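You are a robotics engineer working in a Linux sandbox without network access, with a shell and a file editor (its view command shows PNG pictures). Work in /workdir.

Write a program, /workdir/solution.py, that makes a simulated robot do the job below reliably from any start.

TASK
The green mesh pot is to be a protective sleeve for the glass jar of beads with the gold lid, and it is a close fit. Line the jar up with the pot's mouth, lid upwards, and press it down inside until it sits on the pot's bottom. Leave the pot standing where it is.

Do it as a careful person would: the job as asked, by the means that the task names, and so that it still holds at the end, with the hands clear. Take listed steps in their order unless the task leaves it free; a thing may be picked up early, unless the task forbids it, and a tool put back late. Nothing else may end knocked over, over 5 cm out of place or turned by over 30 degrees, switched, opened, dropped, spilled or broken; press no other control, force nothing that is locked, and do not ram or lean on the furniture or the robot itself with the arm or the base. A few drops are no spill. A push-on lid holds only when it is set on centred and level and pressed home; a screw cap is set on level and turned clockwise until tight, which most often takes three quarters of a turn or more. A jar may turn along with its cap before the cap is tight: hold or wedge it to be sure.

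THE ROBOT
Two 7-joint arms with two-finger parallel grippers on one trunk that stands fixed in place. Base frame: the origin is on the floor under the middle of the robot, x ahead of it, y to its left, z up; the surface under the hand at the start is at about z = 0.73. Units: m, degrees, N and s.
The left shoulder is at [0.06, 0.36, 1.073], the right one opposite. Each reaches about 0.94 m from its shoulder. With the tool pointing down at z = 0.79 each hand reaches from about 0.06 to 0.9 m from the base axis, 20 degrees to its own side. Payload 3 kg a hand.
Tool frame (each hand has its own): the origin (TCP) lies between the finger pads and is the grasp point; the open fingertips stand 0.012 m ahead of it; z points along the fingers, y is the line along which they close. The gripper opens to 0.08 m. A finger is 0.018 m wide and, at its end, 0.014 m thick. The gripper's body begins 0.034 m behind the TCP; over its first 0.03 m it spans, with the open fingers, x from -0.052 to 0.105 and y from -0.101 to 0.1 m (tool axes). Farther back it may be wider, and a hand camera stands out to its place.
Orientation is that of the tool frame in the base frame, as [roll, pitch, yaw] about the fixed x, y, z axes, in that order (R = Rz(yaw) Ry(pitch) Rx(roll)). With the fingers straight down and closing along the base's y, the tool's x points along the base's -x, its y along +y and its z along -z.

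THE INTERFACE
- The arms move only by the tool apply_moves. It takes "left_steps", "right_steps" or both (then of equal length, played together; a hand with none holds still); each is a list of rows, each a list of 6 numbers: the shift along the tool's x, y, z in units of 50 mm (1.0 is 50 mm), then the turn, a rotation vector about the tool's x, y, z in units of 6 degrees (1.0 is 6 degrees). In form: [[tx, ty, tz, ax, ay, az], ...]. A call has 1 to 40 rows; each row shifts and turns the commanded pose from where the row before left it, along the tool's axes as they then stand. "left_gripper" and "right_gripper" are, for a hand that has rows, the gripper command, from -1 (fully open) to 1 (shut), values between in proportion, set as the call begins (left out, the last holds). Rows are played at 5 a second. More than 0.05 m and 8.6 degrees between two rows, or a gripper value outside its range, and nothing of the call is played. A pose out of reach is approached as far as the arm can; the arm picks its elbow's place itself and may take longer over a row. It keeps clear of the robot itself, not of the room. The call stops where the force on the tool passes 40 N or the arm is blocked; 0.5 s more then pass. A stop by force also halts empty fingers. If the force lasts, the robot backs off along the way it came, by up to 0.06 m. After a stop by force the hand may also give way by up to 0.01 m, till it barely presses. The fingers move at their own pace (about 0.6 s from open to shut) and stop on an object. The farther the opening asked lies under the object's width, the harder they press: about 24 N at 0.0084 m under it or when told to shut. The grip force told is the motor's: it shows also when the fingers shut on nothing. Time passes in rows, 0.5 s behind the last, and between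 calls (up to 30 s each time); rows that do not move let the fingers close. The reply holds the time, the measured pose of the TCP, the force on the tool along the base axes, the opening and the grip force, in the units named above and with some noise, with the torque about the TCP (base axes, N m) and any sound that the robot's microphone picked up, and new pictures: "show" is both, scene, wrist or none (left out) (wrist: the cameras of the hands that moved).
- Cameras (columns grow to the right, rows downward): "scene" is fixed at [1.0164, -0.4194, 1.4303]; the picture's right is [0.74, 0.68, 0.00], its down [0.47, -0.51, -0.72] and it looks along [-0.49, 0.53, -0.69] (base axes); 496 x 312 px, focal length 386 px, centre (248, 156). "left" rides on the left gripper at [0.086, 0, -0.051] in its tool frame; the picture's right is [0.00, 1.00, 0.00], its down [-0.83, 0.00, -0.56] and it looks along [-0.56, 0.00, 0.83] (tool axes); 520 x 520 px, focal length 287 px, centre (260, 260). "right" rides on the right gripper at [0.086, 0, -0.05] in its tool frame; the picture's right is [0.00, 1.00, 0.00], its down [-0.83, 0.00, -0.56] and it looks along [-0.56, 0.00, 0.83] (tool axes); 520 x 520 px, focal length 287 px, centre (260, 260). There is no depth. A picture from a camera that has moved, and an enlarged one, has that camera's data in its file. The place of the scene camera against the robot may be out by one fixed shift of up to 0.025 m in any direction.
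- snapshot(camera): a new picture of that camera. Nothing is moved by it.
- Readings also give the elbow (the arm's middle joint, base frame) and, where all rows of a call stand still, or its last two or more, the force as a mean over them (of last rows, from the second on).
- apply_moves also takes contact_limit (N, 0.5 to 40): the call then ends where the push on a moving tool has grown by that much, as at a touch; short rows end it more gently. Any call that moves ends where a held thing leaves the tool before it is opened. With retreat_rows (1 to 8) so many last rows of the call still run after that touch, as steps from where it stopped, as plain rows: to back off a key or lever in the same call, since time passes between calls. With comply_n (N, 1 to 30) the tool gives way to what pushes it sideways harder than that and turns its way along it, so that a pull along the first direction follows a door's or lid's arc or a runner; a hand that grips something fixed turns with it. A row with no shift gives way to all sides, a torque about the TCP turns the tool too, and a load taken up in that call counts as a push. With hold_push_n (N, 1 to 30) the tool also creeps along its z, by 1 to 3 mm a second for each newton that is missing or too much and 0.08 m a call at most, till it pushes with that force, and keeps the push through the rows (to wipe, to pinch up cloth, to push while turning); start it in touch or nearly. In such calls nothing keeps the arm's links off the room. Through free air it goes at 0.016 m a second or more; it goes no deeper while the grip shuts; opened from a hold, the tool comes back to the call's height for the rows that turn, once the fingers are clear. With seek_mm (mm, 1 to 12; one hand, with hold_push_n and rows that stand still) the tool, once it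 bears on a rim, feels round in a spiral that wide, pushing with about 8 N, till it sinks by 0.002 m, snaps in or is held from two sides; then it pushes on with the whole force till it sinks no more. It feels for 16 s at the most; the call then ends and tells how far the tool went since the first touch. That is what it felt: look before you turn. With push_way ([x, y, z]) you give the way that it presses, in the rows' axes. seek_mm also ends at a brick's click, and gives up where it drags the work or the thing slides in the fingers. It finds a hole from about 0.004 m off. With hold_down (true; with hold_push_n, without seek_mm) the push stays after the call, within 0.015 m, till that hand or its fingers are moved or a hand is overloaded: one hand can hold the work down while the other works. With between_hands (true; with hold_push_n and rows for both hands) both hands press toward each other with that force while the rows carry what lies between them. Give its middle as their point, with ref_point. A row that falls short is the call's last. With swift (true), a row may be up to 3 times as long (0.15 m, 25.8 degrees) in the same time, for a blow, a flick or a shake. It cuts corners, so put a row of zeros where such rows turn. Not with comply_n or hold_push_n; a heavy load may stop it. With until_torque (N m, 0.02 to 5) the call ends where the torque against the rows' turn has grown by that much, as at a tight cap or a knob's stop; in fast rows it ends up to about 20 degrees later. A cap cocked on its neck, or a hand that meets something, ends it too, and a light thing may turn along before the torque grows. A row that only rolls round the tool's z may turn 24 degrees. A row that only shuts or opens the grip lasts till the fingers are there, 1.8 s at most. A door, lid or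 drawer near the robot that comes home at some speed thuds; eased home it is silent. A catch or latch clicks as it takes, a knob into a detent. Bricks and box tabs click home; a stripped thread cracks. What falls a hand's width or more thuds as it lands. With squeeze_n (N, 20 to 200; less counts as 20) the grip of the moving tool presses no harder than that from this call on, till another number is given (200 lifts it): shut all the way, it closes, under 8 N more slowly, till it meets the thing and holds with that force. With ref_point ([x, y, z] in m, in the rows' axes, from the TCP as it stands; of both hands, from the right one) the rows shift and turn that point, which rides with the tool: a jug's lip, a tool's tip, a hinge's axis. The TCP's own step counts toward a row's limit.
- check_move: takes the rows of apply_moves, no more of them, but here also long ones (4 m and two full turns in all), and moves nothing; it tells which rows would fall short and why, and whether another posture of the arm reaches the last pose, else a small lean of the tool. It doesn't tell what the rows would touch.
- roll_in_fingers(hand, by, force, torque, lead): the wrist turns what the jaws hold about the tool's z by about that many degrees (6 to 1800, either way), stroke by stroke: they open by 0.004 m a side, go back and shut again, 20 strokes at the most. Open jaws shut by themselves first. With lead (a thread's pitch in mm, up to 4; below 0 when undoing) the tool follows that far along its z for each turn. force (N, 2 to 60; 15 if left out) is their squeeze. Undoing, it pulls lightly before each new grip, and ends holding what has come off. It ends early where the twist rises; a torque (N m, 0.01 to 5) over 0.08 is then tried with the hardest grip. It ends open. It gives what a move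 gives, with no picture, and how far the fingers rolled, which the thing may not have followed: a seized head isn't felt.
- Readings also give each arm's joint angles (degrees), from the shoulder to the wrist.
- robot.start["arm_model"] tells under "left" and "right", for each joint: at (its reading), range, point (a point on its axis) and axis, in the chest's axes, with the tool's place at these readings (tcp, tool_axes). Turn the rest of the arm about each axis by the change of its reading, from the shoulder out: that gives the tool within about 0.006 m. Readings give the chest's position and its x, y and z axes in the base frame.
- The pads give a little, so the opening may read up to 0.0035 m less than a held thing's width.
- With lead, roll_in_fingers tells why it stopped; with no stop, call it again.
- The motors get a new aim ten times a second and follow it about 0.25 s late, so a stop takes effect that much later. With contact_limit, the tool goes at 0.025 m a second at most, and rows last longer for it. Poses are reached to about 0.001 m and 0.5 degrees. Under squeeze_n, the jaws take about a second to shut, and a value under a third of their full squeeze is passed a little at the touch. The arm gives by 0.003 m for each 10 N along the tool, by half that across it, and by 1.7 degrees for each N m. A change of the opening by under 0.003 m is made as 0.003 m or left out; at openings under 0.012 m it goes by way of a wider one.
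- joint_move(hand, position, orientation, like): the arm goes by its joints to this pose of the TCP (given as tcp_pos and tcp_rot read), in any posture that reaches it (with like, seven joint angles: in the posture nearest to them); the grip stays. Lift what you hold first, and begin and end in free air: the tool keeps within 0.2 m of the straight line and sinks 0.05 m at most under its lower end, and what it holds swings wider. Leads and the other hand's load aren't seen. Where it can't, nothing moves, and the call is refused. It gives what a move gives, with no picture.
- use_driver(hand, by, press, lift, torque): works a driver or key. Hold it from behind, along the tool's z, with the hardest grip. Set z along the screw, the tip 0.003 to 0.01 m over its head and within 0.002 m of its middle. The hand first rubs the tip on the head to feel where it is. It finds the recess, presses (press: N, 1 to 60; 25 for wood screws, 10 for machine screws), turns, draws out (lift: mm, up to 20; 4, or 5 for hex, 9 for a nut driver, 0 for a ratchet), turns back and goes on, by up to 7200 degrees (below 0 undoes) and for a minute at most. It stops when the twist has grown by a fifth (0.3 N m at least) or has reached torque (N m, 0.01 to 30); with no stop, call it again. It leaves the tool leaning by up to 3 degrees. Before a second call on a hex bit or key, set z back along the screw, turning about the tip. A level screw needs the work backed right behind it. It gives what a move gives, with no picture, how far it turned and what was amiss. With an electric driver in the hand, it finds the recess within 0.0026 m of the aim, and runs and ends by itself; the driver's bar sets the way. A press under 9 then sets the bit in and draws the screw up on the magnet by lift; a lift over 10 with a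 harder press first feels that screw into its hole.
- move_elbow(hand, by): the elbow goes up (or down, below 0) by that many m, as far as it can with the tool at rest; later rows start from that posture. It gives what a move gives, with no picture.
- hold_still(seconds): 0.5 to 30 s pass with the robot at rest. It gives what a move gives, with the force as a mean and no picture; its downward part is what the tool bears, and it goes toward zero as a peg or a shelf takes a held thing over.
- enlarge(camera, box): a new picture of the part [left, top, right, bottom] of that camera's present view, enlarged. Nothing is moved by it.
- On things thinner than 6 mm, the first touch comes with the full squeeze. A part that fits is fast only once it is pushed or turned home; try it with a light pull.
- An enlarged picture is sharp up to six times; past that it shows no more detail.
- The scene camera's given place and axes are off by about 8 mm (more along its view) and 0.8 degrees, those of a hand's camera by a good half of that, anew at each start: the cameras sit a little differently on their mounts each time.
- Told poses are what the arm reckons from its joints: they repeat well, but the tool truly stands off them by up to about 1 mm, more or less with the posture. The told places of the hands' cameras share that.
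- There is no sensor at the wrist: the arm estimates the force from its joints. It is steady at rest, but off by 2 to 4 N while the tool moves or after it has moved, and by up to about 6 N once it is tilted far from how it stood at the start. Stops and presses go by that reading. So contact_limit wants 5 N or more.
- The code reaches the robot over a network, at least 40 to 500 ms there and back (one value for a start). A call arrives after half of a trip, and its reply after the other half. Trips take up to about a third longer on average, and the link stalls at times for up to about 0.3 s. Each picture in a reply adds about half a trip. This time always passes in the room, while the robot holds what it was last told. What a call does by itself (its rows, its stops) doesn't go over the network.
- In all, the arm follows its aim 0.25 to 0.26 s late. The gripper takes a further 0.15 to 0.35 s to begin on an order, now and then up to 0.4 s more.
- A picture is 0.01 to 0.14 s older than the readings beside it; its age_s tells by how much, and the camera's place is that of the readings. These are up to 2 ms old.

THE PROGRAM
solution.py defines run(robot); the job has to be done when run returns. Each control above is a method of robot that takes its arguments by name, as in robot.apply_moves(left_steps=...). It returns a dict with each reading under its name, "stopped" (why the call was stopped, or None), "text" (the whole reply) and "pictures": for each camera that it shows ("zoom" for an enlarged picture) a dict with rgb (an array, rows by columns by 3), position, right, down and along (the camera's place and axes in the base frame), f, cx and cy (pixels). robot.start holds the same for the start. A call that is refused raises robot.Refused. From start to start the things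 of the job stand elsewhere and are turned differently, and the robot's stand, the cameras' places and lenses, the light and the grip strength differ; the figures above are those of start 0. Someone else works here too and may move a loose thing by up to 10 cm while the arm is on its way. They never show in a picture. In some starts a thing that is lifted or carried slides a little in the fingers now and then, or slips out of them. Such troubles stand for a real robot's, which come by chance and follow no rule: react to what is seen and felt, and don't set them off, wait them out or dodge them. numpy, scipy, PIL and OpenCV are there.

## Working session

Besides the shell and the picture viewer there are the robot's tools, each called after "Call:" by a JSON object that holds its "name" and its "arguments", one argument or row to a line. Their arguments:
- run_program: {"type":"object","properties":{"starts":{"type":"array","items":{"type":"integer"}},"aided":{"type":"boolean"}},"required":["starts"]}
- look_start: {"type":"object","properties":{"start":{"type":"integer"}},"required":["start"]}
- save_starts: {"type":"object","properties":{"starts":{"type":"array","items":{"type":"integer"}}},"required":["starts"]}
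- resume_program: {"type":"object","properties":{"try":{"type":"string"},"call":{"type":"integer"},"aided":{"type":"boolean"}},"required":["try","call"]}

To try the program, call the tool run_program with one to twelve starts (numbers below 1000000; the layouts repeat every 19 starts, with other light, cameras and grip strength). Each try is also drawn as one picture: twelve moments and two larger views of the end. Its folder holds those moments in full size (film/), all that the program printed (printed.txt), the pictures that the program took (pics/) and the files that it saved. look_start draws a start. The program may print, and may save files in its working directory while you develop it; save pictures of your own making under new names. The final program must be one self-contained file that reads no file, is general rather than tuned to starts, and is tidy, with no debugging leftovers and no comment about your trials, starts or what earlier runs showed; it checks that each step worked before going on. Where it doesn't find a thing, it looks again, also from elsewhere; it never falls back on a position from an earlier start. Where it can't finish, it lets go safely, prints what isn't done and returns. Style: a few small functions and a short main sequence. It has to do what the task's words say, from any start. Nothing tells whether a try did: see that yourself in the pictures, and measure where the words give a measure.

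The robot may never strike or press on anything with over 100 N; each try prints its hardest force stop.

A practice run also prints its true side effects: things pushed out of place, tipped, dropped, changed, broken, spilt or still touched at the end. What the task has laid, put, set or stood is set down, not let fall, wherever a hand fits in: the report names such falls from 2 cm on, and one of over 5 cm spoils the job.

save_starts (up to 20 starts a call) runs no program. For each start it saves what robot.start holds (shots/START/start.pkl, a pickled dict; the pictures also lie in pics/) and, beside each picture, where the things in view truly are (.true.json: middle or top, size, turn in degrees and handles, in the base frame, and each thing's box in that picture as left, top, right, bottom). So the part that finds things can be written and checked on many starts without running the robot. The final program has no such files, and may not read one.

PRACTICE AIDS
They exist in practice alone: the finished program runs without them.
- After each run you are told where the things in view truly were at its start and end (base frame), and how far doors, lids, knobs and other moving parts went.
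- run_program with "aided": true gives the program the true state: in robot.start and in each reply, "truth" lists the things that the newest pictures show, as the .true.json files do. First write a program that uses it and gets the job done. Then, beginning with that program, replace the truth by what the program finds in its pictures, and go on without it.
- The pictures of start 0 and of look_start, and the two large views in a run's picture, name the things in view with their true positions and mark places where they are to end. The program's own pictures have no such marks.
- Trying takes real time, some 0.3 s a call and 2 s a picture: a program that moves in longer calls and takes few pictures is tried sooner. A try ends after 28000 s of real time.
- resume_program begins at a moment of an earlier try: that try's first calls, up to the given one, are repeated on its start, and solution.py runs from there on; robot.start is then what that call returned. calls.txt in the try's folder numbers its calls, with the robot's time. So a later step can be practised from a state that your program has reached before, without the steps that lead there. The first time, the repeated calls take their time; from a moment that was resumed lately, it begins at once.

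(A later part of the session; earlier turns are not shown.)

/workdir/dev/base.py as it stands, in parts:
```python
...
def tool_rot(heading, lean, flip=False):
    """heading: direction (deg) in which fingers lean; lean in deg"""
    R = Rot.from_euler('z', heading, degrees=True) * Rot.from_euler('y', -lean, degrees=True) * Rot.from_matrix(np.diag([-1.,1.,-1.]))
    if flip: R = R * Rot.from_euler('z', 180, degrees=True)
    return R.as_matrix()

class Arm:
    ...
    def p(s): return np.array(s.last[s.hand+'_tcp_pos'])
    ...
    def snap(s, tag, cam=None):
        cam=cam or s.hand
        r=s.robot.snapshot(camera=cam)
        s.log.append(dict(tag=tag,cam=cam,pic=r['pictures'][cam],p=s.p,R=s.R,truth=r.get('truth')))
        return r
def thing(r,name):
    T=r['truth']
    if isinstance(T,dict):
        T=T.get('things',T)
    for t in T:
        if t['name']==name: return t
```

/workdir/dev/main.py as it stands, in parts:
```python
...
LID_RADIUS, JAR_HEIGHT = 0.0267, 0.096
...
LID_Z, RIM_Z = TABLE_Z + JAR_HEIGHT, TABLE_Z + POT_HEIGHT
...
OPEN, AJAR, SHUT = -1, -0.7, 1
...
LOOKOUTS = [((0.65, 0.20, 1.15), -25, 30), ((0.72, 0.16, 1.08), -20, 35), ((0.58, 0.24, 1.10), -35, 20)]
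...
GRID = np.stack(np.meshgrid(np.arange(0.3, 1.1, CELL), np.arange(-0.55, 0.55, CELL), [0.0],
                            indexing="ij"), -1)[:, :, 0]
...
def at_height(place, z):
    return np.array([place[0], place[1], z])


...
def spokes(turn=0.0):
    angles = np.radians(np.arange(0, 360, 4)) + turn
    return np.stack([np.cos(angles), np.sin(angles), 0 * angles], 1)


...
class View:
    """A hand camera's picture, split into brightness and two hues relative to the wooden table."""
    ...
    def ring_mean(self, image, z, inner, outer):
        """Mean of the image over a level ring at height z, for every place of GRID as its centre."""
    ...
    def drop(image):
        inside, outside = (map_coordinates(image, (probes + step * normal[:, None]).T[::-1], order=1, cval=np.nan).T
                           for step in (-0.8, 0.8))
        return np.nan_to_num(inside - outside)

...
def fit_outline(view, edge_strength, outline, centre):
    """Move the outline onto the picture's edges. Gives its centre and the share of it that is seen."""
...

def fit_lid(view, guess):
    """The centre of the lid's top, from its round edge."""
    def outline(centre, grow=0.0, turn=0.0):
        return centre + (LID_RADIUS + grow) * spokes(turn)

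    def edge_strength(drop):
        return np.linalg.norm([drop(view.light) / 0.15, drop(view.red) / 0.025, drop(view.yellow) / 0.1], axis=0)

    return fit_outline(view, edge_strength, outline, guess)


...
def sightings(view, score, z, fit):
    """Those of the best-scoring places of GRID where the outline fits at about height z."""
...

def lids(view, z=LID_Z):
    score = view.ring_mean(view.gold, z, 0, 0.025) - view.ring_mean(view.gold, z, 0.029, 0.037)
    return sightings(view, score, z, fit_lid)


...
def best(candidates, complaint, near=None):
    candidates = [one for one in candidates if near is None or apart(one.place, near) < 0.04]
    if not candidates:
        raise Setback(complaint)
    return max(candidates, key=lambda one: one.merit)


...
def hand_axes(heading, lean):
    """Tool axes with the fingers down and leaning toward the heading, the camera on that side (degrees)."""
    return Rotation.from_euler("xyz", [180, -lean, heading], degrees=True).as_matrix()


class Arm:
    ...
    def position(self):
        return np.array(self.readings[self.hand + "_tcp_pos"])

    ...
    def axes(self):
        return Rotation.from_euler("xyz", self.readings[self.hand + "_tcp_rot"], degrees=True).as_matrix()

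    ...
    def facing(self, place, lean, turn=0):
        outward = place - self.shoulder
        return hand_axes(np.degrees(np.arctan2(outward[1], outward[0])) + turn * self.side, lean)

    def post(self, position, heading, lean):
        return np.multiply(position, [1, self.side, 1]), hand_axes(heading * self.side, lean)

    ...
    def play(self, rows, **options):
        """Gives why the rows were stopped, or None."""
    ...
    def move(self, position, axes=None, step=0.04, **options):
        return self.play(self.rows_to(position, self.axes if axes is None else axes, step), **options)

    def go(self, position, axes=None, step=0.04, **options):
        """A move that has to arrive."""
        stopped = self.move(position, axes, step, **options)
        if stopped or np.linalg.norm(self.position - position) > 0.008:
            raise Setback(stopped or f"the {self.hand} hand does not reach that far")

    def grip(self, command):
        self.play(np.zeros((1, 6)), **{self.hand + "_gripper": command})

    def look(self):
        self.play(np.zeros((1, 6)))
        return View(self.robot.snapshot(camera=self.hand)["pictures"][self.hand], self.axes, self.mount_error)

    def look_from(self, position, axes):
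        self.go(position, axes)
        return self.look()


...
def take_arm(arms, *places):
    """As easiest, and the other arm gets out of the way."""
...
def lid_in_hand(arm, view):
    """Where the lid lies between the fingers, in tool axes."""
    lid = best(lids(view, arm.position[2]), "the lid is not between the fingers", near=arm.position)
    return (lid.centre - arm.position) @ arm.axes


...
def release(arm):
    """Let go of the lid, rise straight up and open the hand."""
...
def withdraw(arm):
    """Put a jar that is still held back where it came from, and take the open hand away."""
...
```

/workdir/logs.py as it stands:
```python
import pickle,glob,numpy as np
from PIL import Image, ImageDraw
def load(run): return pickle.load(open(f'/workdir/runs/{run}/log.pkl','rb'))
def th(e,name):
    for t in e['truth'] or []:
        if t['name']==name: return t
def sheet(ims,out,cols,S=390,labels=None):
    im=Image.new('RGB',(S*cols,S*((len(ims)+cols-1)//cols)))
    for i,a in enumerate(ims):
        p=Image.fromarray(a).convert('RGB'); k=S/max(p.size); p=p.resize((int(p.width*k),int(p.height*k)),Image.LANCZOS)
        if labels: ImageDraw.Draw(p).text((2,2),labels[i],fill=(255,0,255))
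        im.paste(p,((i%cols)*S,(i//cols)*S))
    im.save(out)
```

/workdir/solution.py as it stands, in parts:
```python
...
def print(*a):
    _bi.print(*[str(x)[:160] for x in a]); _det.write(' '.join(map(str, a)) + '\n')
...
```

```bash
cd /workdir && grep -v 'hook pot\| look/\|GOERR' runs/015_start60/detail.txt | cut -c1-150 | uniq | sed -n 9,30p; echo; grep 'truth\|INHAND\|CAL\|Setback\|go/take_jar' runs/015_start48/detail.txt | cut -c1-120 | awk '!(/truth/ && seen[$0]++)' | sed -n 1,45p; python -c "
import logs
L=logs.load('015_start60'); M=logs.load('015_start48')
S=[L[5],L[6],L[7],L[8]]+[e for e in M if 'take_jar' in e['tag'] and 'sight' not in e['tag']][1:5]
logs.sheet([e['pic']['rgb'] for e in S],'pics/g.png',4,390)"
```

```text
      truth bead jar [0.901, 0.029, 0.776] tilt 0
  30.9 l go/_go2/look_from n14 [0.8308, 0.0617, 0.9044] [-179.9, -45.2, -22.0] F[-0.1, 2.1, -0.1] w0.08 
      truth bead jar [0.901, 0.029, 0.776] tilt 0
  33.8 l go/_go2/look_from n2 [0.8725, 0.0406, 0.8611] [-179.9, -44.7, -21.9] F[0.0, 0.9, 0.8] w0.08 
      truth bead jar [0.901, 0.029, 0.776] tilt 0
   CAL [-4.   0.3 -0.1] [0.9015 0.0283 0.826 ]
  38.1 l go/_go2/take_jar n5 [0.9013, 0.0291, 0.8273] [-179.9, -44.7, -21.9] F[-0.9, -0.1, 0.7] w0.08 
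      truth bead jar [0.901, 0.029, 0.776] tilt 0
   INHAND [-1.8  0.3  1.4]
  41.8 l grip/take_jar n1 [0.9013, 0.0288, 0.8275] [-179.8, -44.8, -21.9] F[-2.5, -0.2, 3.3] w0.053 
  44.1 l go/_go2/carry n6 [0.901, 0.0286, 0.9423] [179.4, -45.1, -21.3] F[-1.4, 0.8, 0.8] w0.0 stopped in row 6 (left hand): the held thing left the t
Setback: stopped in row 6 (left hand): the held thing left the tool; the commanded pose is now the measured one.
  45.1 l release/withdraw n1 [0.9009, 0.0283, 0.9434] [179.5, -45.1, -21.3] F[-0.7, 0.4, 0.5] w0.0 
  46.9 l grip/release/withdraw n1 [0.9009, 0.0283, 0.9435] [179.5, -45.1, -21.3] F[-0.7, 0.7, 0.3] w0.08 
  50.6 l withdraw n15 [0.5499, 0.4204, 1.1496] [179.9, -20.2, -0.1] F[-0.4, -0.7, -1.2] w0.08 
  51.5 r release/withdraw n1 [0.5506, -0.4201, 1.1494] [-179.9, -20.1, 0.2] F[0.0, -1.8, -0.3] w0.08 
  52.5 r grip/release/withdraw n1 [0.5506, -0.4201, 1.1494] [-179.9, -20.1, 0.2] F[0.0, -1.9, -0.4] w0.08 
  53.4 r withdraw n1 [0.5506, -0.4201, 1.1494] [-179.9, -20.1, 0.2] F[0.0, -1.8, -0.4] w0.08 
  55.8 l go/_go2/look_from n8 [0.721, 0.1604, 1.0801] [179.9, -34.4, -19.6] F[-1.6, -0.3, -1.5] w0.08 
      truth bead jar [0.941, 0.098, 0.762] tilt 90
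  59.6 r go/_go2/look_from n8 [0.7201, -0.1614, 1.0809] [179.6, -34.9, 20.2] F[0.7, -1.5, -1.8] w0.08 
      truth bead jar [0.941, 0.098, 0.762] tilt 90

      truth bead jar [0.565, 0.023, 0.776] tilt 0
      truth hook pot [0.718, 0.035, 0.779] tilt 0
   CAL [-1.  -2.1  1.6] [0.5658 0.0236 0.826 ]
   INHAND [2.2 1.4 0.4]
Setback: injected: jar put next to the pot.
      truth bead jar [0.753, 0.11, 0.776] tilt 0
      truth hook pot [0.716, 0.03, 0.779] tilt 0
   CAL [-1.7 -1.9  2.1] [0.7537 0.1099 0.826 ]
   INHAND [ 8.5  3.4 -5. ]
Setback: the jar is not in the middle of the hand.
   CAL [-1.6 -1.9  2. ] [0.7536 0.1099 0.826 ]
   INHAND [ 8.9  2.6 -5.1]
Setback: the jar is not in the middle of the hand.
   CAL [-1.9 -1.8  2.3] [0.7535 0.1096 0.826 ]
   INHAND [ 7.7  2.5 -4.6]
Setback: the jar is not in the middle of the hand.
   CAL [-1.7 -2.1  2.2] [0.7534 0.1098 0.826 ]
   INHAND [ 7.9  2.2 -4.8]
Setback: the jar is not in the middle of the hand.
   CAL [-1.9 -2.   2.2] [0.7534 0.1097 0.826 ]
   INHAND [ 6.6  1.6 -3.9]
      truth bead jar [0.717, 0.033, 0.894] tilt 1
   INHAND [2.3 0.6 0.6]
      truth bead jar [0.731, 0.026, 0.78] tilt 0
      truth hook pot [0.727, 0.027, 0.779] tilt 0
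      truth hook pot [0.728, 0.027, 0.779] tilt 0
```

View /workdir/pics/g.png

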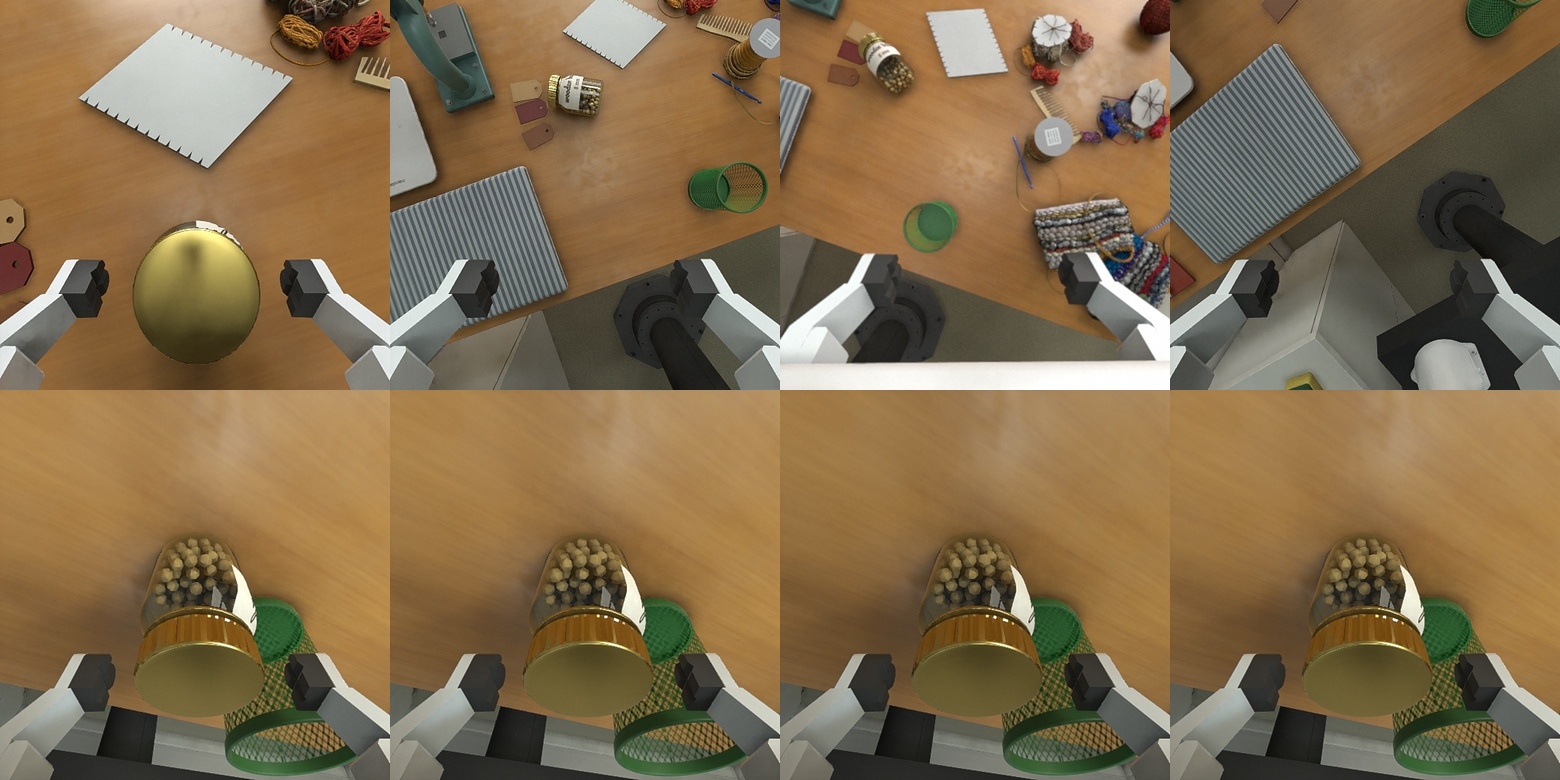

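```bash
cd /workdir && cat > dev/e6.py <<'EOF'

def run(robot):
    a=Arm(robot,'right'); h=21.0
    def jar(): return thing(a.snap('x'),'bead jar')
    for L in LEANS:
        j=np.array(jar()['centre']); R=tool_rot(h,L,True); g=np.array([j[0],j[1],0.827])
        a.go(g-0.05*R[:,2],R,grip=-1); a.go(g,R,step=0.02); a.go(g,R)
        a.play([[0]*6],grip=1)
        a.go([j[0],j[1],0.944],R,step=0.02); z=a.p[2]
        held=a.last['right_grip_width']>0.05
        if held: a.go([j[0],j[1],0.824],R,step=0.01,contact_limit=10)
        a.play([[0]*6],grip=-1); a.go([j[0],j[1],0.94],R); t=jar()
        print(L,'held' if held else 'LOST %.3f'%z,np.round(1000*(np.array(t['centre'])-j)),t['tilt'])
        if t['tilt']>20: break
EOF
(cat dev/base.py dev/e6.py; echo "LEANS=[10,20,20,20,30,45]") > solution.py
cat > ev13.py <<'EOF'
import sys,glob; sys.path.insert(0,'dev')
import logs
from main import *
from multiprocessing import Pool
np.set_printoptions(precision=1,suppress=True,linewidth=200,floatmode='fixed',sign=' ')
def fit_gold(v,g):
    sm=cv2.GaussianBlur(v.gold,(0,0),1)
    return fit_outline(v,lambda drop:drop(sm)/0.12,lambda centre,grow=0.0,turn=0.0: centre+(LID_RADIUS+grow)*spokes(turn),g)
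def one(f):
    out=[]; r=f.split('/')[1]; ref=None
    for k,e in enumerate(logs.load(r)):
        t=e['tag']
        if 'sight' in t or not('take_jar' in t or 'line_up' in t) or not logs.th(e,'bead jar'): continue
        J=np.array(logs.th(e,'bead jar')['centre'])+[0,0,0.0495]
        v=View(e['pic'],e['R'],np.zeros(3)); z=e['p'][2]
        s=v.ring_mean(v.gold,z,0,0.025)-v.ring_mean(v.gold,z,0.029,0.037); g=at_height(GRID[np.unravel_index(s.argmax(),s.shape)],z)
        a=fit_lid(v,g); b=fit_gold(v,g); m=np.r_[(a[0]-J)@e['R'],(b[0]-J)@e['R']]*1000
        if 'take_jar' in t: ref=m; rq=(a[1],b[1])
        elif ref is not None: out.append((r,k,m-ref,min(a[1],rq[0]),min(b[1],rq[1])))
    return out
if __name__=='__main__':
    R=sum(Pool(4).map(one,sorted(glob.glob('runs/01[0-35]*/log.pkl'))),[])
    D=np.array([r[2] for r in R]); print(len(R),'mean',D.mean(0),'sd',D.std(0),'max',np.abs(D).max(0),'seen min',min(r[3] for r in R),min(r[4] for r in R))
    for r in R:
        if np.abs(r[2]).max()>2.5: print(r[0],r[1],r[2],round(r[3],2),round(r[4],2))
EOF
python ev13.py
```

```text
34 mean [-2.6  1.7  0.5 -3.1  1.9  0.6] sd [ 17.2  10.0   2.9  21.0  10.2   1.8] max [  99.0   58.5   11.9  123.5   60.3   10.6] seen min 0.23333333333333334 0.3111111111111111
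012_start21 13 [-11.6   3.7   9.6   0.6  -0.7   0.4] 0.47 0.94
013_start106 54 [ 16.3  -3.2 -11.9   1.8   1.1   0.0] 0.48 0.92
015_start47 12 [ -99.0   58.5    5.8 -123.5   60.3   10.6] 0.23 0.31
015_start48 36 [-5.1 -1.6  4.8 -0.0  0.3  0.4] 0.59 0.94
```

Call:
{"name": "resume_program", "arguments": {
  "try": "013_start106",
  "call": 16,
  "aided": true
}}

```text
start 106: the program ran to its end; ended at 110 s after 54 calls; force stops 0; side effects: none; picture: runs/016_start106/film.png
truly, at the start (base frame, m): bead jar middle [0.773, -0.073, 0.776], turned -42.0 degrees; hook pot middle [0.527, -0.028, 0.779], turned -23.0 degrees; gold strap end middle [0.57, -0.338, 0.732]; woven pouch middle [0.665, -0.326, 0.748]; woven pouch middle [0.593, -0.447, 0.747]; gold strap middle [0.684, -0.352, 0.76]; gold ribbon middle [0.727, -0.208, 0.731]; lid middle [0.773, -0.073, 0.819], turned -42.0 degrees; dotted lining middle [0.565, -0.578, 0.733], its own corners [[0.467, -0.512, 0.733], [0.568, -0.69, 0.734], [0.653, -0.621, 0.736], [0.573, -0.489, 0.746]], 100% lying open; leather tag middle [0.805, 0.244, 0.731], turned -82.0 degrees; crochet hook middle [0.76, -0.166, 0.732], turned -90.0 degrees; ribbon spool middle [0.806, -0.193, 0.765], turned 32.0 degrees
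truly, at the end (base frame, m): bead jar middle [0.778, -0.083, 0.776], turned -37.0 degrees; hook pot middle [0.527, -0.028, 0.779], turned -23.0 degrees; lid middle [0.778, -0.083, 0.819], turned -37.0 degrees; ribbon spool middle [0.806, -0.193, 0.765], turned 32.0 degrees; crochet hook middle [0.76, -0.166, 0.732], turned -90.0 degrees; gold ribbon middle [0.727, -0.208, 0.731]; weaving comb middle [0.876, -0.198, 0.732], turned -90.0 degrees; rust-red yarn hank middle [0.945, -0.15, 0.739]; yarn strand middle [0.956, -0.09, 0.731]; mustard-yellow yarn hank middle [0.97, -0.101, 0.737], turned -90.0 degrees; flecked grey yarn hank middle [0.99, -0.12, 0.743], turned -90.0 degrees; small card loom middle [0.954, 0.026, 0.732], turned -90.0 degrees; rainbow yarn hank middle [0.857, -0.283, 0.737], turned -90.0 degrees; oatmeal yarn hank middle [0.996, -0.154, 0.743], turned -90.0 degrees; beige-yarn braiding disc middle [1.017, -0.131, 0.759], turned -90.0 degrees; yarn strand middle [0.993, -0.178, 0.74]
10 LOST 0.926 [ 2. -1.  0.] 0
20 LOST 0.902 [0. 0. 0.] 0
20 LOST 0.897 [1. 0. 0.] 0
20 LOST 0.926 [-2.  0.  0.] 0
30 LOST 0.927 [ 3. -7.  0.] 0
45 LOST 0.906 [ 1. -2.  0.] 0
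```

```bash
cd /workdir && sed -n 14,22p runs/015_start60/calls.txt | tr '\n' ';'; cat > dev/e7.py <<'EOF'

def run(robot):
    a=Arm(robot,'left'); h=-21.9
    def jar(): return thing(a.snap('x'),'bead jar')
    def pick(L,z,step=0.02):
        j=np.array(jar()['centre']); R=tool_rot(h,L,True); g=np.array([j[0],j[1],0.827])
        a.go(g-0.05*R[:,2],R,grip=-1); a.go(g,R,step=0.02); a.go(g,R)
        a.play([[0]*6],grip=1); a.go([j[0],j[1],z],R,step=step); return j,R
    j,R=pick(45,0.842)
    a.go([0.75,0.028,0.842],R,step=0.02); print('low fetch',a.p,a.last['left_grip_width'],a.last['stopped'])
    a.go([0.75,0.028,0.824],R,step=0.01,contact_limit=10); a.play([[0]*6],grip=-1); a.go([0.75,0.028,0.92],R)
    for k in range(3):
        j,R=pick(0,0.944); z=a.p[2]
        held=a.last['left_grip_width']>0.05
        if held: a.go([j[0],j[1],0.824],R,step=0.01,contact_limit=10)
        a.play([[0]*6],grip=-1); a.go([j[0],j[1],0.94],R); t=jar()
        print('held' if held else 'LOST %.3f'%z,np.round(1000*(np.array(t['centre'])-j)),t['tilt'])
        if t['tilt']>20 or held: break
EOF
cat dev/base.py dev/e7.py > solution.py; python -c "
import logs
L=logs.load('015_start47')
for k in (11,12,13): print(L[k]['tag'],L[k]['p'],logs.th(L[k],'bead jar')['centre'])"; grep 'INHAND' runs/015_start47/detail.txt
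```

```text
14 33.8 s apply_moves;15 34.8 s apply_moves;16 35.0 s snapshot;17 38.1 s apply_moves;18 39.1 s apply_moves;19 39.3 s snapshot;20 41.8 s apply_moves;21 44.1 s apply_moves;22 45.1 s apply_moves;look/take_jar [ 0.7379 -0.1171  0.8275] [0.737, -0.118, 0.776]
look/line_up/line_up [ 0.7047 -0.0388  0.9437] [0.705, -0.039, 0.894]
look/look_from/see_jar_in_pot/press_home [ 0.7026 -0.0392  0.9377] [0.706, -0.039, 0.78]
   INHAND [ 1.1 -0.6  1. ]
   INHAND [ 3.4 -0.4 -0.2]
   INHAND [ 0.4  0.4 -0. ]
```

Call:
{"name": "resume_program", "arguments": {
  "try": "015_start60",
  "call": 16,
  "aided": true
}}

```text
start 60: the program ran to its end; ended at 76 s after 37 calls; force stops 0; side effects: none; picture: runs/017_start60/film.png
truly, at the start (base frame, m): bead jar middle [0.901, 0.029, 0.776], turned -17.0 degrees; hook pot middle [0.686, -0.092, 0.779], turned 31.0 degrees; gold strap end middle [0.67, -0.388, 0.732]; pressing board middle [0.725, 0.44, 0.741], turned -90.0 degrees; woven pouch middle [0.765, -0.376, 0.748]; gold strap middle [0.784, -0.402, 0.76]; woven pouch middle [0.693, -0.497, 0.747]; gold ribbon middle [0.827, -0.258, 0.731]; lid middle [0.901, 0.029, 0.819], turned -17.0 degrees
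truly, at the end (base frame, m): bead jar middle [0.827, 0.031, 0.776], turned -17.0 degrees; hook pot middle [0.686, -0.092, 0.779], turned 31.0 degrees; lid middle [0.827, 0.031, 0.819], turned -17.0 degrees; leather tag middle [0.905, 0.194, 0.731], turned -82.0 degrees; small card loom middle [1.054, -0.024, 0.732], turned -90.0 degrees; crochet hook middle [0.86, -0.216, 0.732], turned -90.0 degrees; ribbon spool middle [0.906, -0.243, 0.765], turned 32.0 degrees; gold ribbon middle [0.827, -0.258, 0.731]; yarn strand middle [1.056, -0.14, 0.731]; mustard-yellow yarn hank middle [1.07, -0.151, 0.737], turned -90.0 degrees; weaving comb middle [0.976, -0.248, 0.732], turned -90.0 degrees; rust-red yarn hank middle [1.045, -0.2, 0.739]; flecked grey yarn hank middle [1.09, -0.17, 0.743], turned -90.0 degrees; beige-yarn braiding disc middle [1.117, -0.181, 0.759], turned -90.0 degrees; oatmeal yarn hank middle [1.096, -0.204, 0.743], turned -90.0 degrees; yarn strand middle [1.093, -0.228, 0.74]
low fetch [0.7777 0.0288 0.843 ] 0.0 stopped in row 7 (left hand): the held thing left the tool; the commanded pose is now the measured one
LOST 0.877 [0. 0. 0.] 0
LOST 0.879 [0. 0. 0.] 0
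LOST 0.880 [0. 0. 0.] 0
```

```bash
cd /workdir && python - <<'EOF'
s=open('dev/main.py').read()
def rep(a,b,n=1):
    global s
    assert s.count(a)==n,(a,s.count(a))
    s=s.replace(a,b)
rep('''def fit_lid(view, guess):
    """The centre of the lid's top, from its round edge."""
    def outline(centre, grow=0.0, turn=0.0):
        return centre + (LID_RADIUS + grow) * spokes(turn)

    def edge_strength(drop):
        return np.linalg.norm([drop(view.light) / 0.15, drop(view.red) / 0.025, drop(view.yellow) / 0.1], axis=0)

    return fit_outline(view, edge_strength, outline, guess)
''','''def lid_outline(centre, grow=0.0, turn=0.0):
    return centre + (LID_RADIUS + grow) * spokes(turn)


def fit_lid(view, guess):
    """The centre of the lid's top, from the steps in brightness and hue at its edge."""
    def edge_strength(drop):
        return np.linalg.norm([drop(view.light) / 0.15, drop(view.red) / 0.025, drop(view.yellow) / 0.1], axis=0)

    return fit_outline(view, edge_strength, lid_outline, guess)


def fit_lid_in_hand(view, guess):
    """The same from where the gold ends, since the fingers and the lid's ribs have strong edges of their own."""
    gold = cv2.GaussianBlur(view.gold, (0, 0), 1)
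    return fit_outline(view, lambda drop: drop(gold) / 0.12, lid_outline, guess)
''')
rep('def lids(view, z=LID_Z):','def lids(view, z=LID_Z, fit=fit_lid):')
rep('return sightings(view, score, z, fit_lid)','return sightings(view, score, z, fit)')
rep('''    lid = best(lids(view, arm.position[2]), "the lid is not between the fingers", near=arm.position)
''','''    seen = lids(view, arm.position[2], fit_lid_in_hand)
    lid = best(seen, "the lid is not between the fingers", near=arm.position)
''')
open('dev/main.py','w').write(s)
EOF
cat > dev/topple.py <<'EOF'


def _thing(r, n):
    return next((t for t in r.get('truth') or [] if t['name'] == n), None)
def _topple(arms, robot):
    j = np.array(_thing(robot.start, 'bead jar')['centre'])
    d = np.radians(DIRS[round(j[0], 3)]); d = np.array([np.cos(d), np.sin(d), 0])
    for a in arms: a.go(*a.post(*LOOKOUTS[0]))
    arm, lean = take_arm(arms, j - 0.06 * d, j + 0.03 * d); ax = arm.facing(j, lean)
    arm.go(at_height(j - 0.06 * d, 0.9), ax); arm.grip(SHUT)
    arm.go(at_height(j - 0.06 * d, 0.825), ax); arm.move(at_height(j + 0.035 * d, 0.825), ax, step=0.012)
    withdraw(arm); arm.robot.r.hold_still(seconds=3)
EOF
cat > dev/e8.py <<'EOF'
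def _run(robot):
    arms = [Arm(robot, "left"), Arm(robot, "right")]
    _topple(arms, robot)
    for lk in LOOKOUTS[:2]:
        for a in arms: a.look_from(*a.post(*lk))
    def state():
        for e in robot.log[::-1]:
            j, l = _thing(e, 'bead jar'), _thing(e, 'lid')
            if j and l: return np.array(j['centre']), np.array(l['centre']), j['tilt']
    j, l, tilt = state(); print('lying', j, l, tilt)
    arm, lean = take_arm(arms, j)
    ax = arm.facing(j, 34); arm.look_from(at_height(j, 0.96) - ax @ [0.086, 0, -0.051], ax)
    ax = arm.facing(j, 34, 90); arm.move(at_height(j, 0.96) - ax @ [0.086, 0, -0.051], ax); arm.look()
    if tilt < 80: return
    axis = at_height(l - j, 0); axis /= np.linalg.norm(axis)
    heading = np.degrees(np.arctan2(axis[1], axis[0])); ax = hand_axes(heading, -20)
    arm.go(at_height(l, 0.9), arm.facing(l, lean)); arm.go(at_height(l, 0.88), ax)
    print('heading', round(heading), arm.hand, 'rot err', np.round(np.degrees(Rotation.from_matrix(arm.axes.T @ ax).magnitude()), 1))
    arm.go(l + 0.002 * axis, ax, step=0.01, contact_limit=10); arm.look(); arm.grip(SHUT)
    arm.go(at_height(l, 0.87), ax, step=0.02); arm.look(); print('lifted', state(), arm.readings[arm.hand + '_grip_width'])
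    ax = arm.facing(j, 50)
    arm.go(at_height(j, 0.87), ax, step=0.02); arm.look(); print('turned', state())
    arm.move(at_height(j, 0.80), ax, step=0.003, contact_limit=10); arm.look(); print('down', arm.position, state())
    release(arm); arm.look(); print('end', state())
EOF
(cat dev/main.py dev/harness.py dev/topple.py dev/e8.py; echo "DIRS={0.69:60,0.718:-30,0.703:100,0.773:170,0.712:20,0.692:-100}") > solution.py
```

```text
(no output)
```

Call:
{"name": "run_program", "arguments": {
  "starts": [44,45,54,49],
  "aided": true
}}

```text
start 44: the program ran to its end; ended at 90 s after 50 calls; force stops 0; side effects: none; picture: runs/018_start44/film.png
truly, at the start (base frame, m): bead jar middle [0.69, 0.04, 0.776], turned 27.0 degrees; hook pot middle [0.637, -0.064, 0.779], turned 84.0 degrees; woven pouch middle [0.665, -0.376, 0.748]; gold strap middle [0.684, -0.402, 0.76]; gold strap end middle [0.57, -0.388, 0.732]; gold ribbon middle [0.727, -0.258, 0.731]; woven pouch middle [0.593, -0.497, 0.747]; ribbon spool middle [0.806, -0.243, 0.765], turned 32.0 degrees; crochet hook middle [0.76, -0.217, 0.732], turned -90.0 degrees; lid middle [0.69, 0.04, 0.819], turned 27.0 degrees; rainbow yarn hank middle [0.857, -0.334, 0.737], turned -90.0 degrees; weaving comb middle [0.876, -0.248, 0.732], turned -90.0 degrees; flowered ribbon end middle [0.751, -0.568, 0.734]; yarn strand middle [0.884, -0.388, 0.736]; royal blue yarn hank middle [0.893, -0.358, 0.738], turned -90.0 degrees; tiny orange yarn hank middle [0.881, -0.426, 0.733]
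truly, at the end (base frame, m): bead jar middle [0.687, 0.123, 0.776], turned -70.0 degrees; hook pot middle [0.637, -0.064, 0.779], turned 84.0 degrees; lid middle [0.687, 0.123, 0.819], turned -70.0 degrees; leather tag middle [0.805, 0.194, 0.731], turned -82.0 degrees; leather tag middle [0.857, 0.19, 0.731], turned -91.0 degrees; leather tag middle [0.899, 0.186, 0.731], turned -100.0 degrees; small card loom middle [0.954, -0.024, 0.732], turned -90.0 degrees; crochet hook middle [0.76, -0.217, 0.732], turned -90.0 degrees; pressing board middle [0.625, 0.44, 0.741], turned -90.0 degrees; yarn strand middle [0.956, -0.14, 0.731]; ribbon spool middle [0.806, -0.243, 0.765], turned 32.0 degrees; woven pouch middle [0.593, -0.497, 0.747]; gold strap middle [0.684, -0.402, 0.76]; gold strap end middle [0.57, -0.388, 0.732]; woven pouch middle [0.665, -0.376, 0.748]; mustard-yellow yarn hank middle [0.97, -0.152, 0.737], turned -90.0 degrees
truly, parts that move: eyelet press ram slides from 0 (shut) to 22 (open) mm: -0 at the start, -0 to -0 on the way, -0 at the end; eyelet press lever turns from 0 (shut) to 40 (open) degrees: -0 at the start, -0 to -0 on the way, -0 at the end
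lying [0.716 0.111 0.762] [0.734 0.149 0.762] 90
heading 65 left rot err 0.3
lifted (array([0.715, 0.109, 0.869]), array([0.733, 0.147, 0.869]), 89) 0.0528
turned (array([0.702, 0.116, 0.828]), array([0.715, 0.111, 0.868]), 20)
down [0.7168 0.1113 0.8236] (array([0.703, 0.117, 0.782]), array([0.716, 0.112, 0.822]), 20)
end (array([0.687, 0.123, 0.776]), array([0.687, 0.123, 0.819]), 0)

start 45: the program crashed; ended at 58 s after 31 calls; force stops 0; side effects: bead jar was not pressed home; picture: runs/018_start45/film.png
truly, at the start (base frame, m): bead jar middle [0.718, 0.098, 0.776], turned -140.0 degrees; hook pot middle [0.598, -0.057, 0.779], turned 71.0 degrees; lid middle [0.718, 0.098, 0.819], turned -140.0 degrees; pressing board middle [0.675, 0.49, 0.741], turned -90.0 degrees; leather tag middle [0.855, 0.244, 0.731], turned -82.0 degrees; leather tag middle [0.907, 0.24, 0.731], turned -91.0 degrees; gold strap end middle [0.62, -0.338, 0.732]; woven pouch middle [0.715, -0.326, 0.748]; gold strap middle [0.734, -0.352, 0.76]; leather tag middle [0.949, 0.236, 0.731], turned -100.0 degrees; gold ribbon middle [0.777, -0.208, 0.731]
truly, at the end (base frame, m): bead jar middle [0.782, 0.056, 0.762], turned -121.0 degrees; hook pot middle [0.598, -0.057, 0.779], turned 71.0 degrees; lid middle [0.818, 0.034, 0.762], turned -121.0 degrees; crochet hook middle [0.81, -0.167, 0.732], turned -90.0 degrees; ribbon spool middle [0.856, -0.193, 0.765], turned 32.0 degrees; small card loom middle [1.004, 0.026, 0.732], turned -90.0 degrees; leather tag middle [0.855, 0.244, 0.731], turned -82.0 degrees; gold ribbon middle [0.777, -0.208, 0.731]; leather tag middle [0.907, 0.24, 0.731], turned -91.0 degrees; yarn strand middle [1.006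, -0.09, 0.731]; weaving comb middle [0.926, -0.198, 0.732], turned -90.0 degrees; mustard-yellow yarn hank middle [1.02, -0.102, 0.737], turned -90.0 degrees; leather tag middle [0.949, 0.236, 0.731], turned -100.0 degrees; rust-red yarn hank middle [0.995, -0.15, 0.739]; flecked grey yarn hank middle [1.04, -0.12, 0.743], turned -90.0 degrees; beige-yarn braiding disc middle [1.067, -0.131, 0.759], turned -90.0 degrees
lying [0.782 0.056 0.762] [0.818 0.034 0.762] 90
Traceback (most recent call last):
  File "solution.py", line 538, in run
    try: _run(p)
         ~~~~^^^
  File "solution.py", line 580, in _run
    arm.go(at_height(l, 0.9), arm.facing(l, lean)); arm.go(at_height(l, 0.88), ax)
    ~~~~~~^^^^^^^^^^^^^^^^^^^^^^^^^^^^^^^^^^^^^^^^
  File "solution.py", line 543, in _go2
    try: _go(self, position, axes, step, **o)
         ~~~^^^^^^^^^^^^^^^^^^^^^^^^^^^^^^^^^
  File "solution.py", line 300, in go
    raise Setback(stopped or f"the {self.hand} hand does not reach that far")
<run_path>.Setback: the left hand does not reach that far

start 54: the program ran to its end; ended at 98 s after 50 calls; force stops 0; side effects: none; picture: runs/018_start54/film.png
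truly, at the start (base frame, m): bead jar middle [0.703, -0.042, 0.776], turned -178.0 degrees; hook pot middle [0.629, -0.195, 0.779], turned 140.0 degrees; lid middle [0.703, -0.042, 0.819], turned -178.0 degrees; gold strap end middle [0.67, -0.388, 0.732]; woven pouch middle [0.693, -0.497, 0.747]; pressing board middle [0.725, 0.44, 0.741], turned -90.0 degrees; woven pouch middle [0.765, -0.376, 0.748]; gold strap middle [0.784, -0.402, 0.76]; leather tag middle [0.905, 0.194, 0.731], turned -82.0 degrees
truly, at the end (base frame, m): bead jar middle [0.654, 0.047, 0.776], turned 41.0 degrees; hook pot middle [0.629, -0.195, 0.779], turned 140.0 degrees; lid middle [0.654, 0.047, 0.819], turned 41.0 degrees; leather tag middle [0.905, 0.194, 0.731], turned -82.0 degrees; crochet hook middle [0.86, -0.216, 0.732], turned -90.0 degrees; leather tag middle [0.957, 0.19, 0.731], turned -91.0 degrees; gold ribbon middle [0.827, -0.258, 0.731]; ribbon spool middle [0.906, -0.243, 0.765], turned 32.0 degrees; leather tag middle [0.999, 0.186, 0.731], turned -100.0 degrees; woven pouch middle [0.693, -0.497, 0.747]; small card loom middle [1.054, -0.024, 0.732], turned -90.0 degrees; gold strap end middle [0.67, -0.388, 0.732]
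lying [0.679 0.03  0.762] [0.667 0.071 0.762] 90
heading 106 left rot err 0.4
lifted (array([0.678, 0.027, 0.869]), array([0.667, 0.068, 0.87 ]), 90) 0.0534
turned (array([0.667, 0.038, 0.827]), array([0.679, 0.03 , 0.867]), 20)
down [0.6803 0.0296 0.8242] (array([0.669, 0.038, 0.782]), array([0.681, 0.03 , 0.821]), 20)
end (array([0.654, 0.047, 0.776]), array([0.654, 0.047, 0.819]), 0)

start 49: the program crashed; ended at 75 s after 33 calls; force stops 0; side effects: hook pot is still touched; bead jar was not pressed home; picture: runs/018_start49/film.png
truly, at the start (base frame, m): bead jar middle [0.773, -0.073, 0.776], turned -42.0 degrees; hook pot middle [0.527, -0.028, 0.779], turned -23.0 degrees; lid middle [0.773, -0.073, 0.819], turned -42.0 degrees; gold strap end middle [0.57, -0.338, 0.732]; leather tag middle [0.805, 0.244, 0.731], turned -82.0 degrees; woven pouch middle [0.665, -0.326, 0.748]; gold strap middle [0.684, -0.352, 0.76]; woven pouch middle [0.593, -0.447, 0.747]; leather tag middle [0.857, 0.24, 0.731], turned -91.0 degrees; leather tag middle [0.899, 0.236, 0.731], turned -100.0 degrees
truly, at the end (base frame, m): bead jar middle [0.697, -0.07, 0.762], turned -95.0 degrees; hook pot middle [0.527, -0.028, 0.779], turned -23.0 degrees; lid middle [0.654, -0.066, 0.762], turned -95.0 degrees; crochet hook middle [0.76, -0.167, 0.732], turned -90.0 degrees; gold ribbon middle [0.727, -0.208, 0.731]; ribbon spool middle [0.806, -0.193, 0.765], turned 32.0 degrees; woven pouch middle [0.665, -0.326, 0.748]; weaving comb middle [0.876, -0.198, 0.732], turned -90.0 degrees; gold strap middle [0.684, -0.352, 0.76]; gold strap end middle [0.57, -0.338, 0.732]; rainbow yarn hank middle [0.857, -0.284, 0.737], turned -90.0 degrees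; rust-red yarn hank middle [0.945, -0.15, 0.739]; yarn strand middle [0.956, -0.09, 0.731]; small card loom middle [0.954, 0.026, 0.732], turned -90.0 degrees; mustard-yellow yarn hank middle [0.97, -0.102, 0.737], turned -90.0 degrees; yarn strand middle [0.896, -0.289, 0.732]
truly, parts that move: eyelet press lever turns from 0 (shut) to 40 (open) degrees: -0 at the start, -0 to -0 on the way, -0 at the end; eyelet press ram slides from 0 (shut) to 22 (open) mm: -0 at the start, -0 to -0 on the way, -0 at the end
lying [ 0.697 -0.07   0.762] [ 0.654 -0.066  0.762] 90
heading 175 right rot err 0.3
Traceback (most recent call last):
  File "solution.py", line 538, in run
    try: _run(p)
         ~~~~^^^
  File "solution.py", line 582, in _run
    arm.go(l + 0.002 * axis, ax, step=0.01, contact_limit=10); arm.look(); arm.grip(SHUT)
    ~~~~~~^^^^^^^^^^^^^^^^^^^^^^^^^^^^^^^^^^^^^^^^^^^^^^^^^^^
  File "solution.py", line 543, in _go2
    try: _go(self, position, axes, step, **o)
         ~~~^^^^^^^^^^^^^^^^^^^^^^^^^^^^^^^^^
  File "solution.py", line 300, in go
    raise Setback(stopped or f"the {self.hand} hand does not reach that far")
<run_path>.Setback: stopped in row 8 (right hand): the force on the tool changed by as much as was asked; the commanded pose now lies on the row's line, as far along as the tool got
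```

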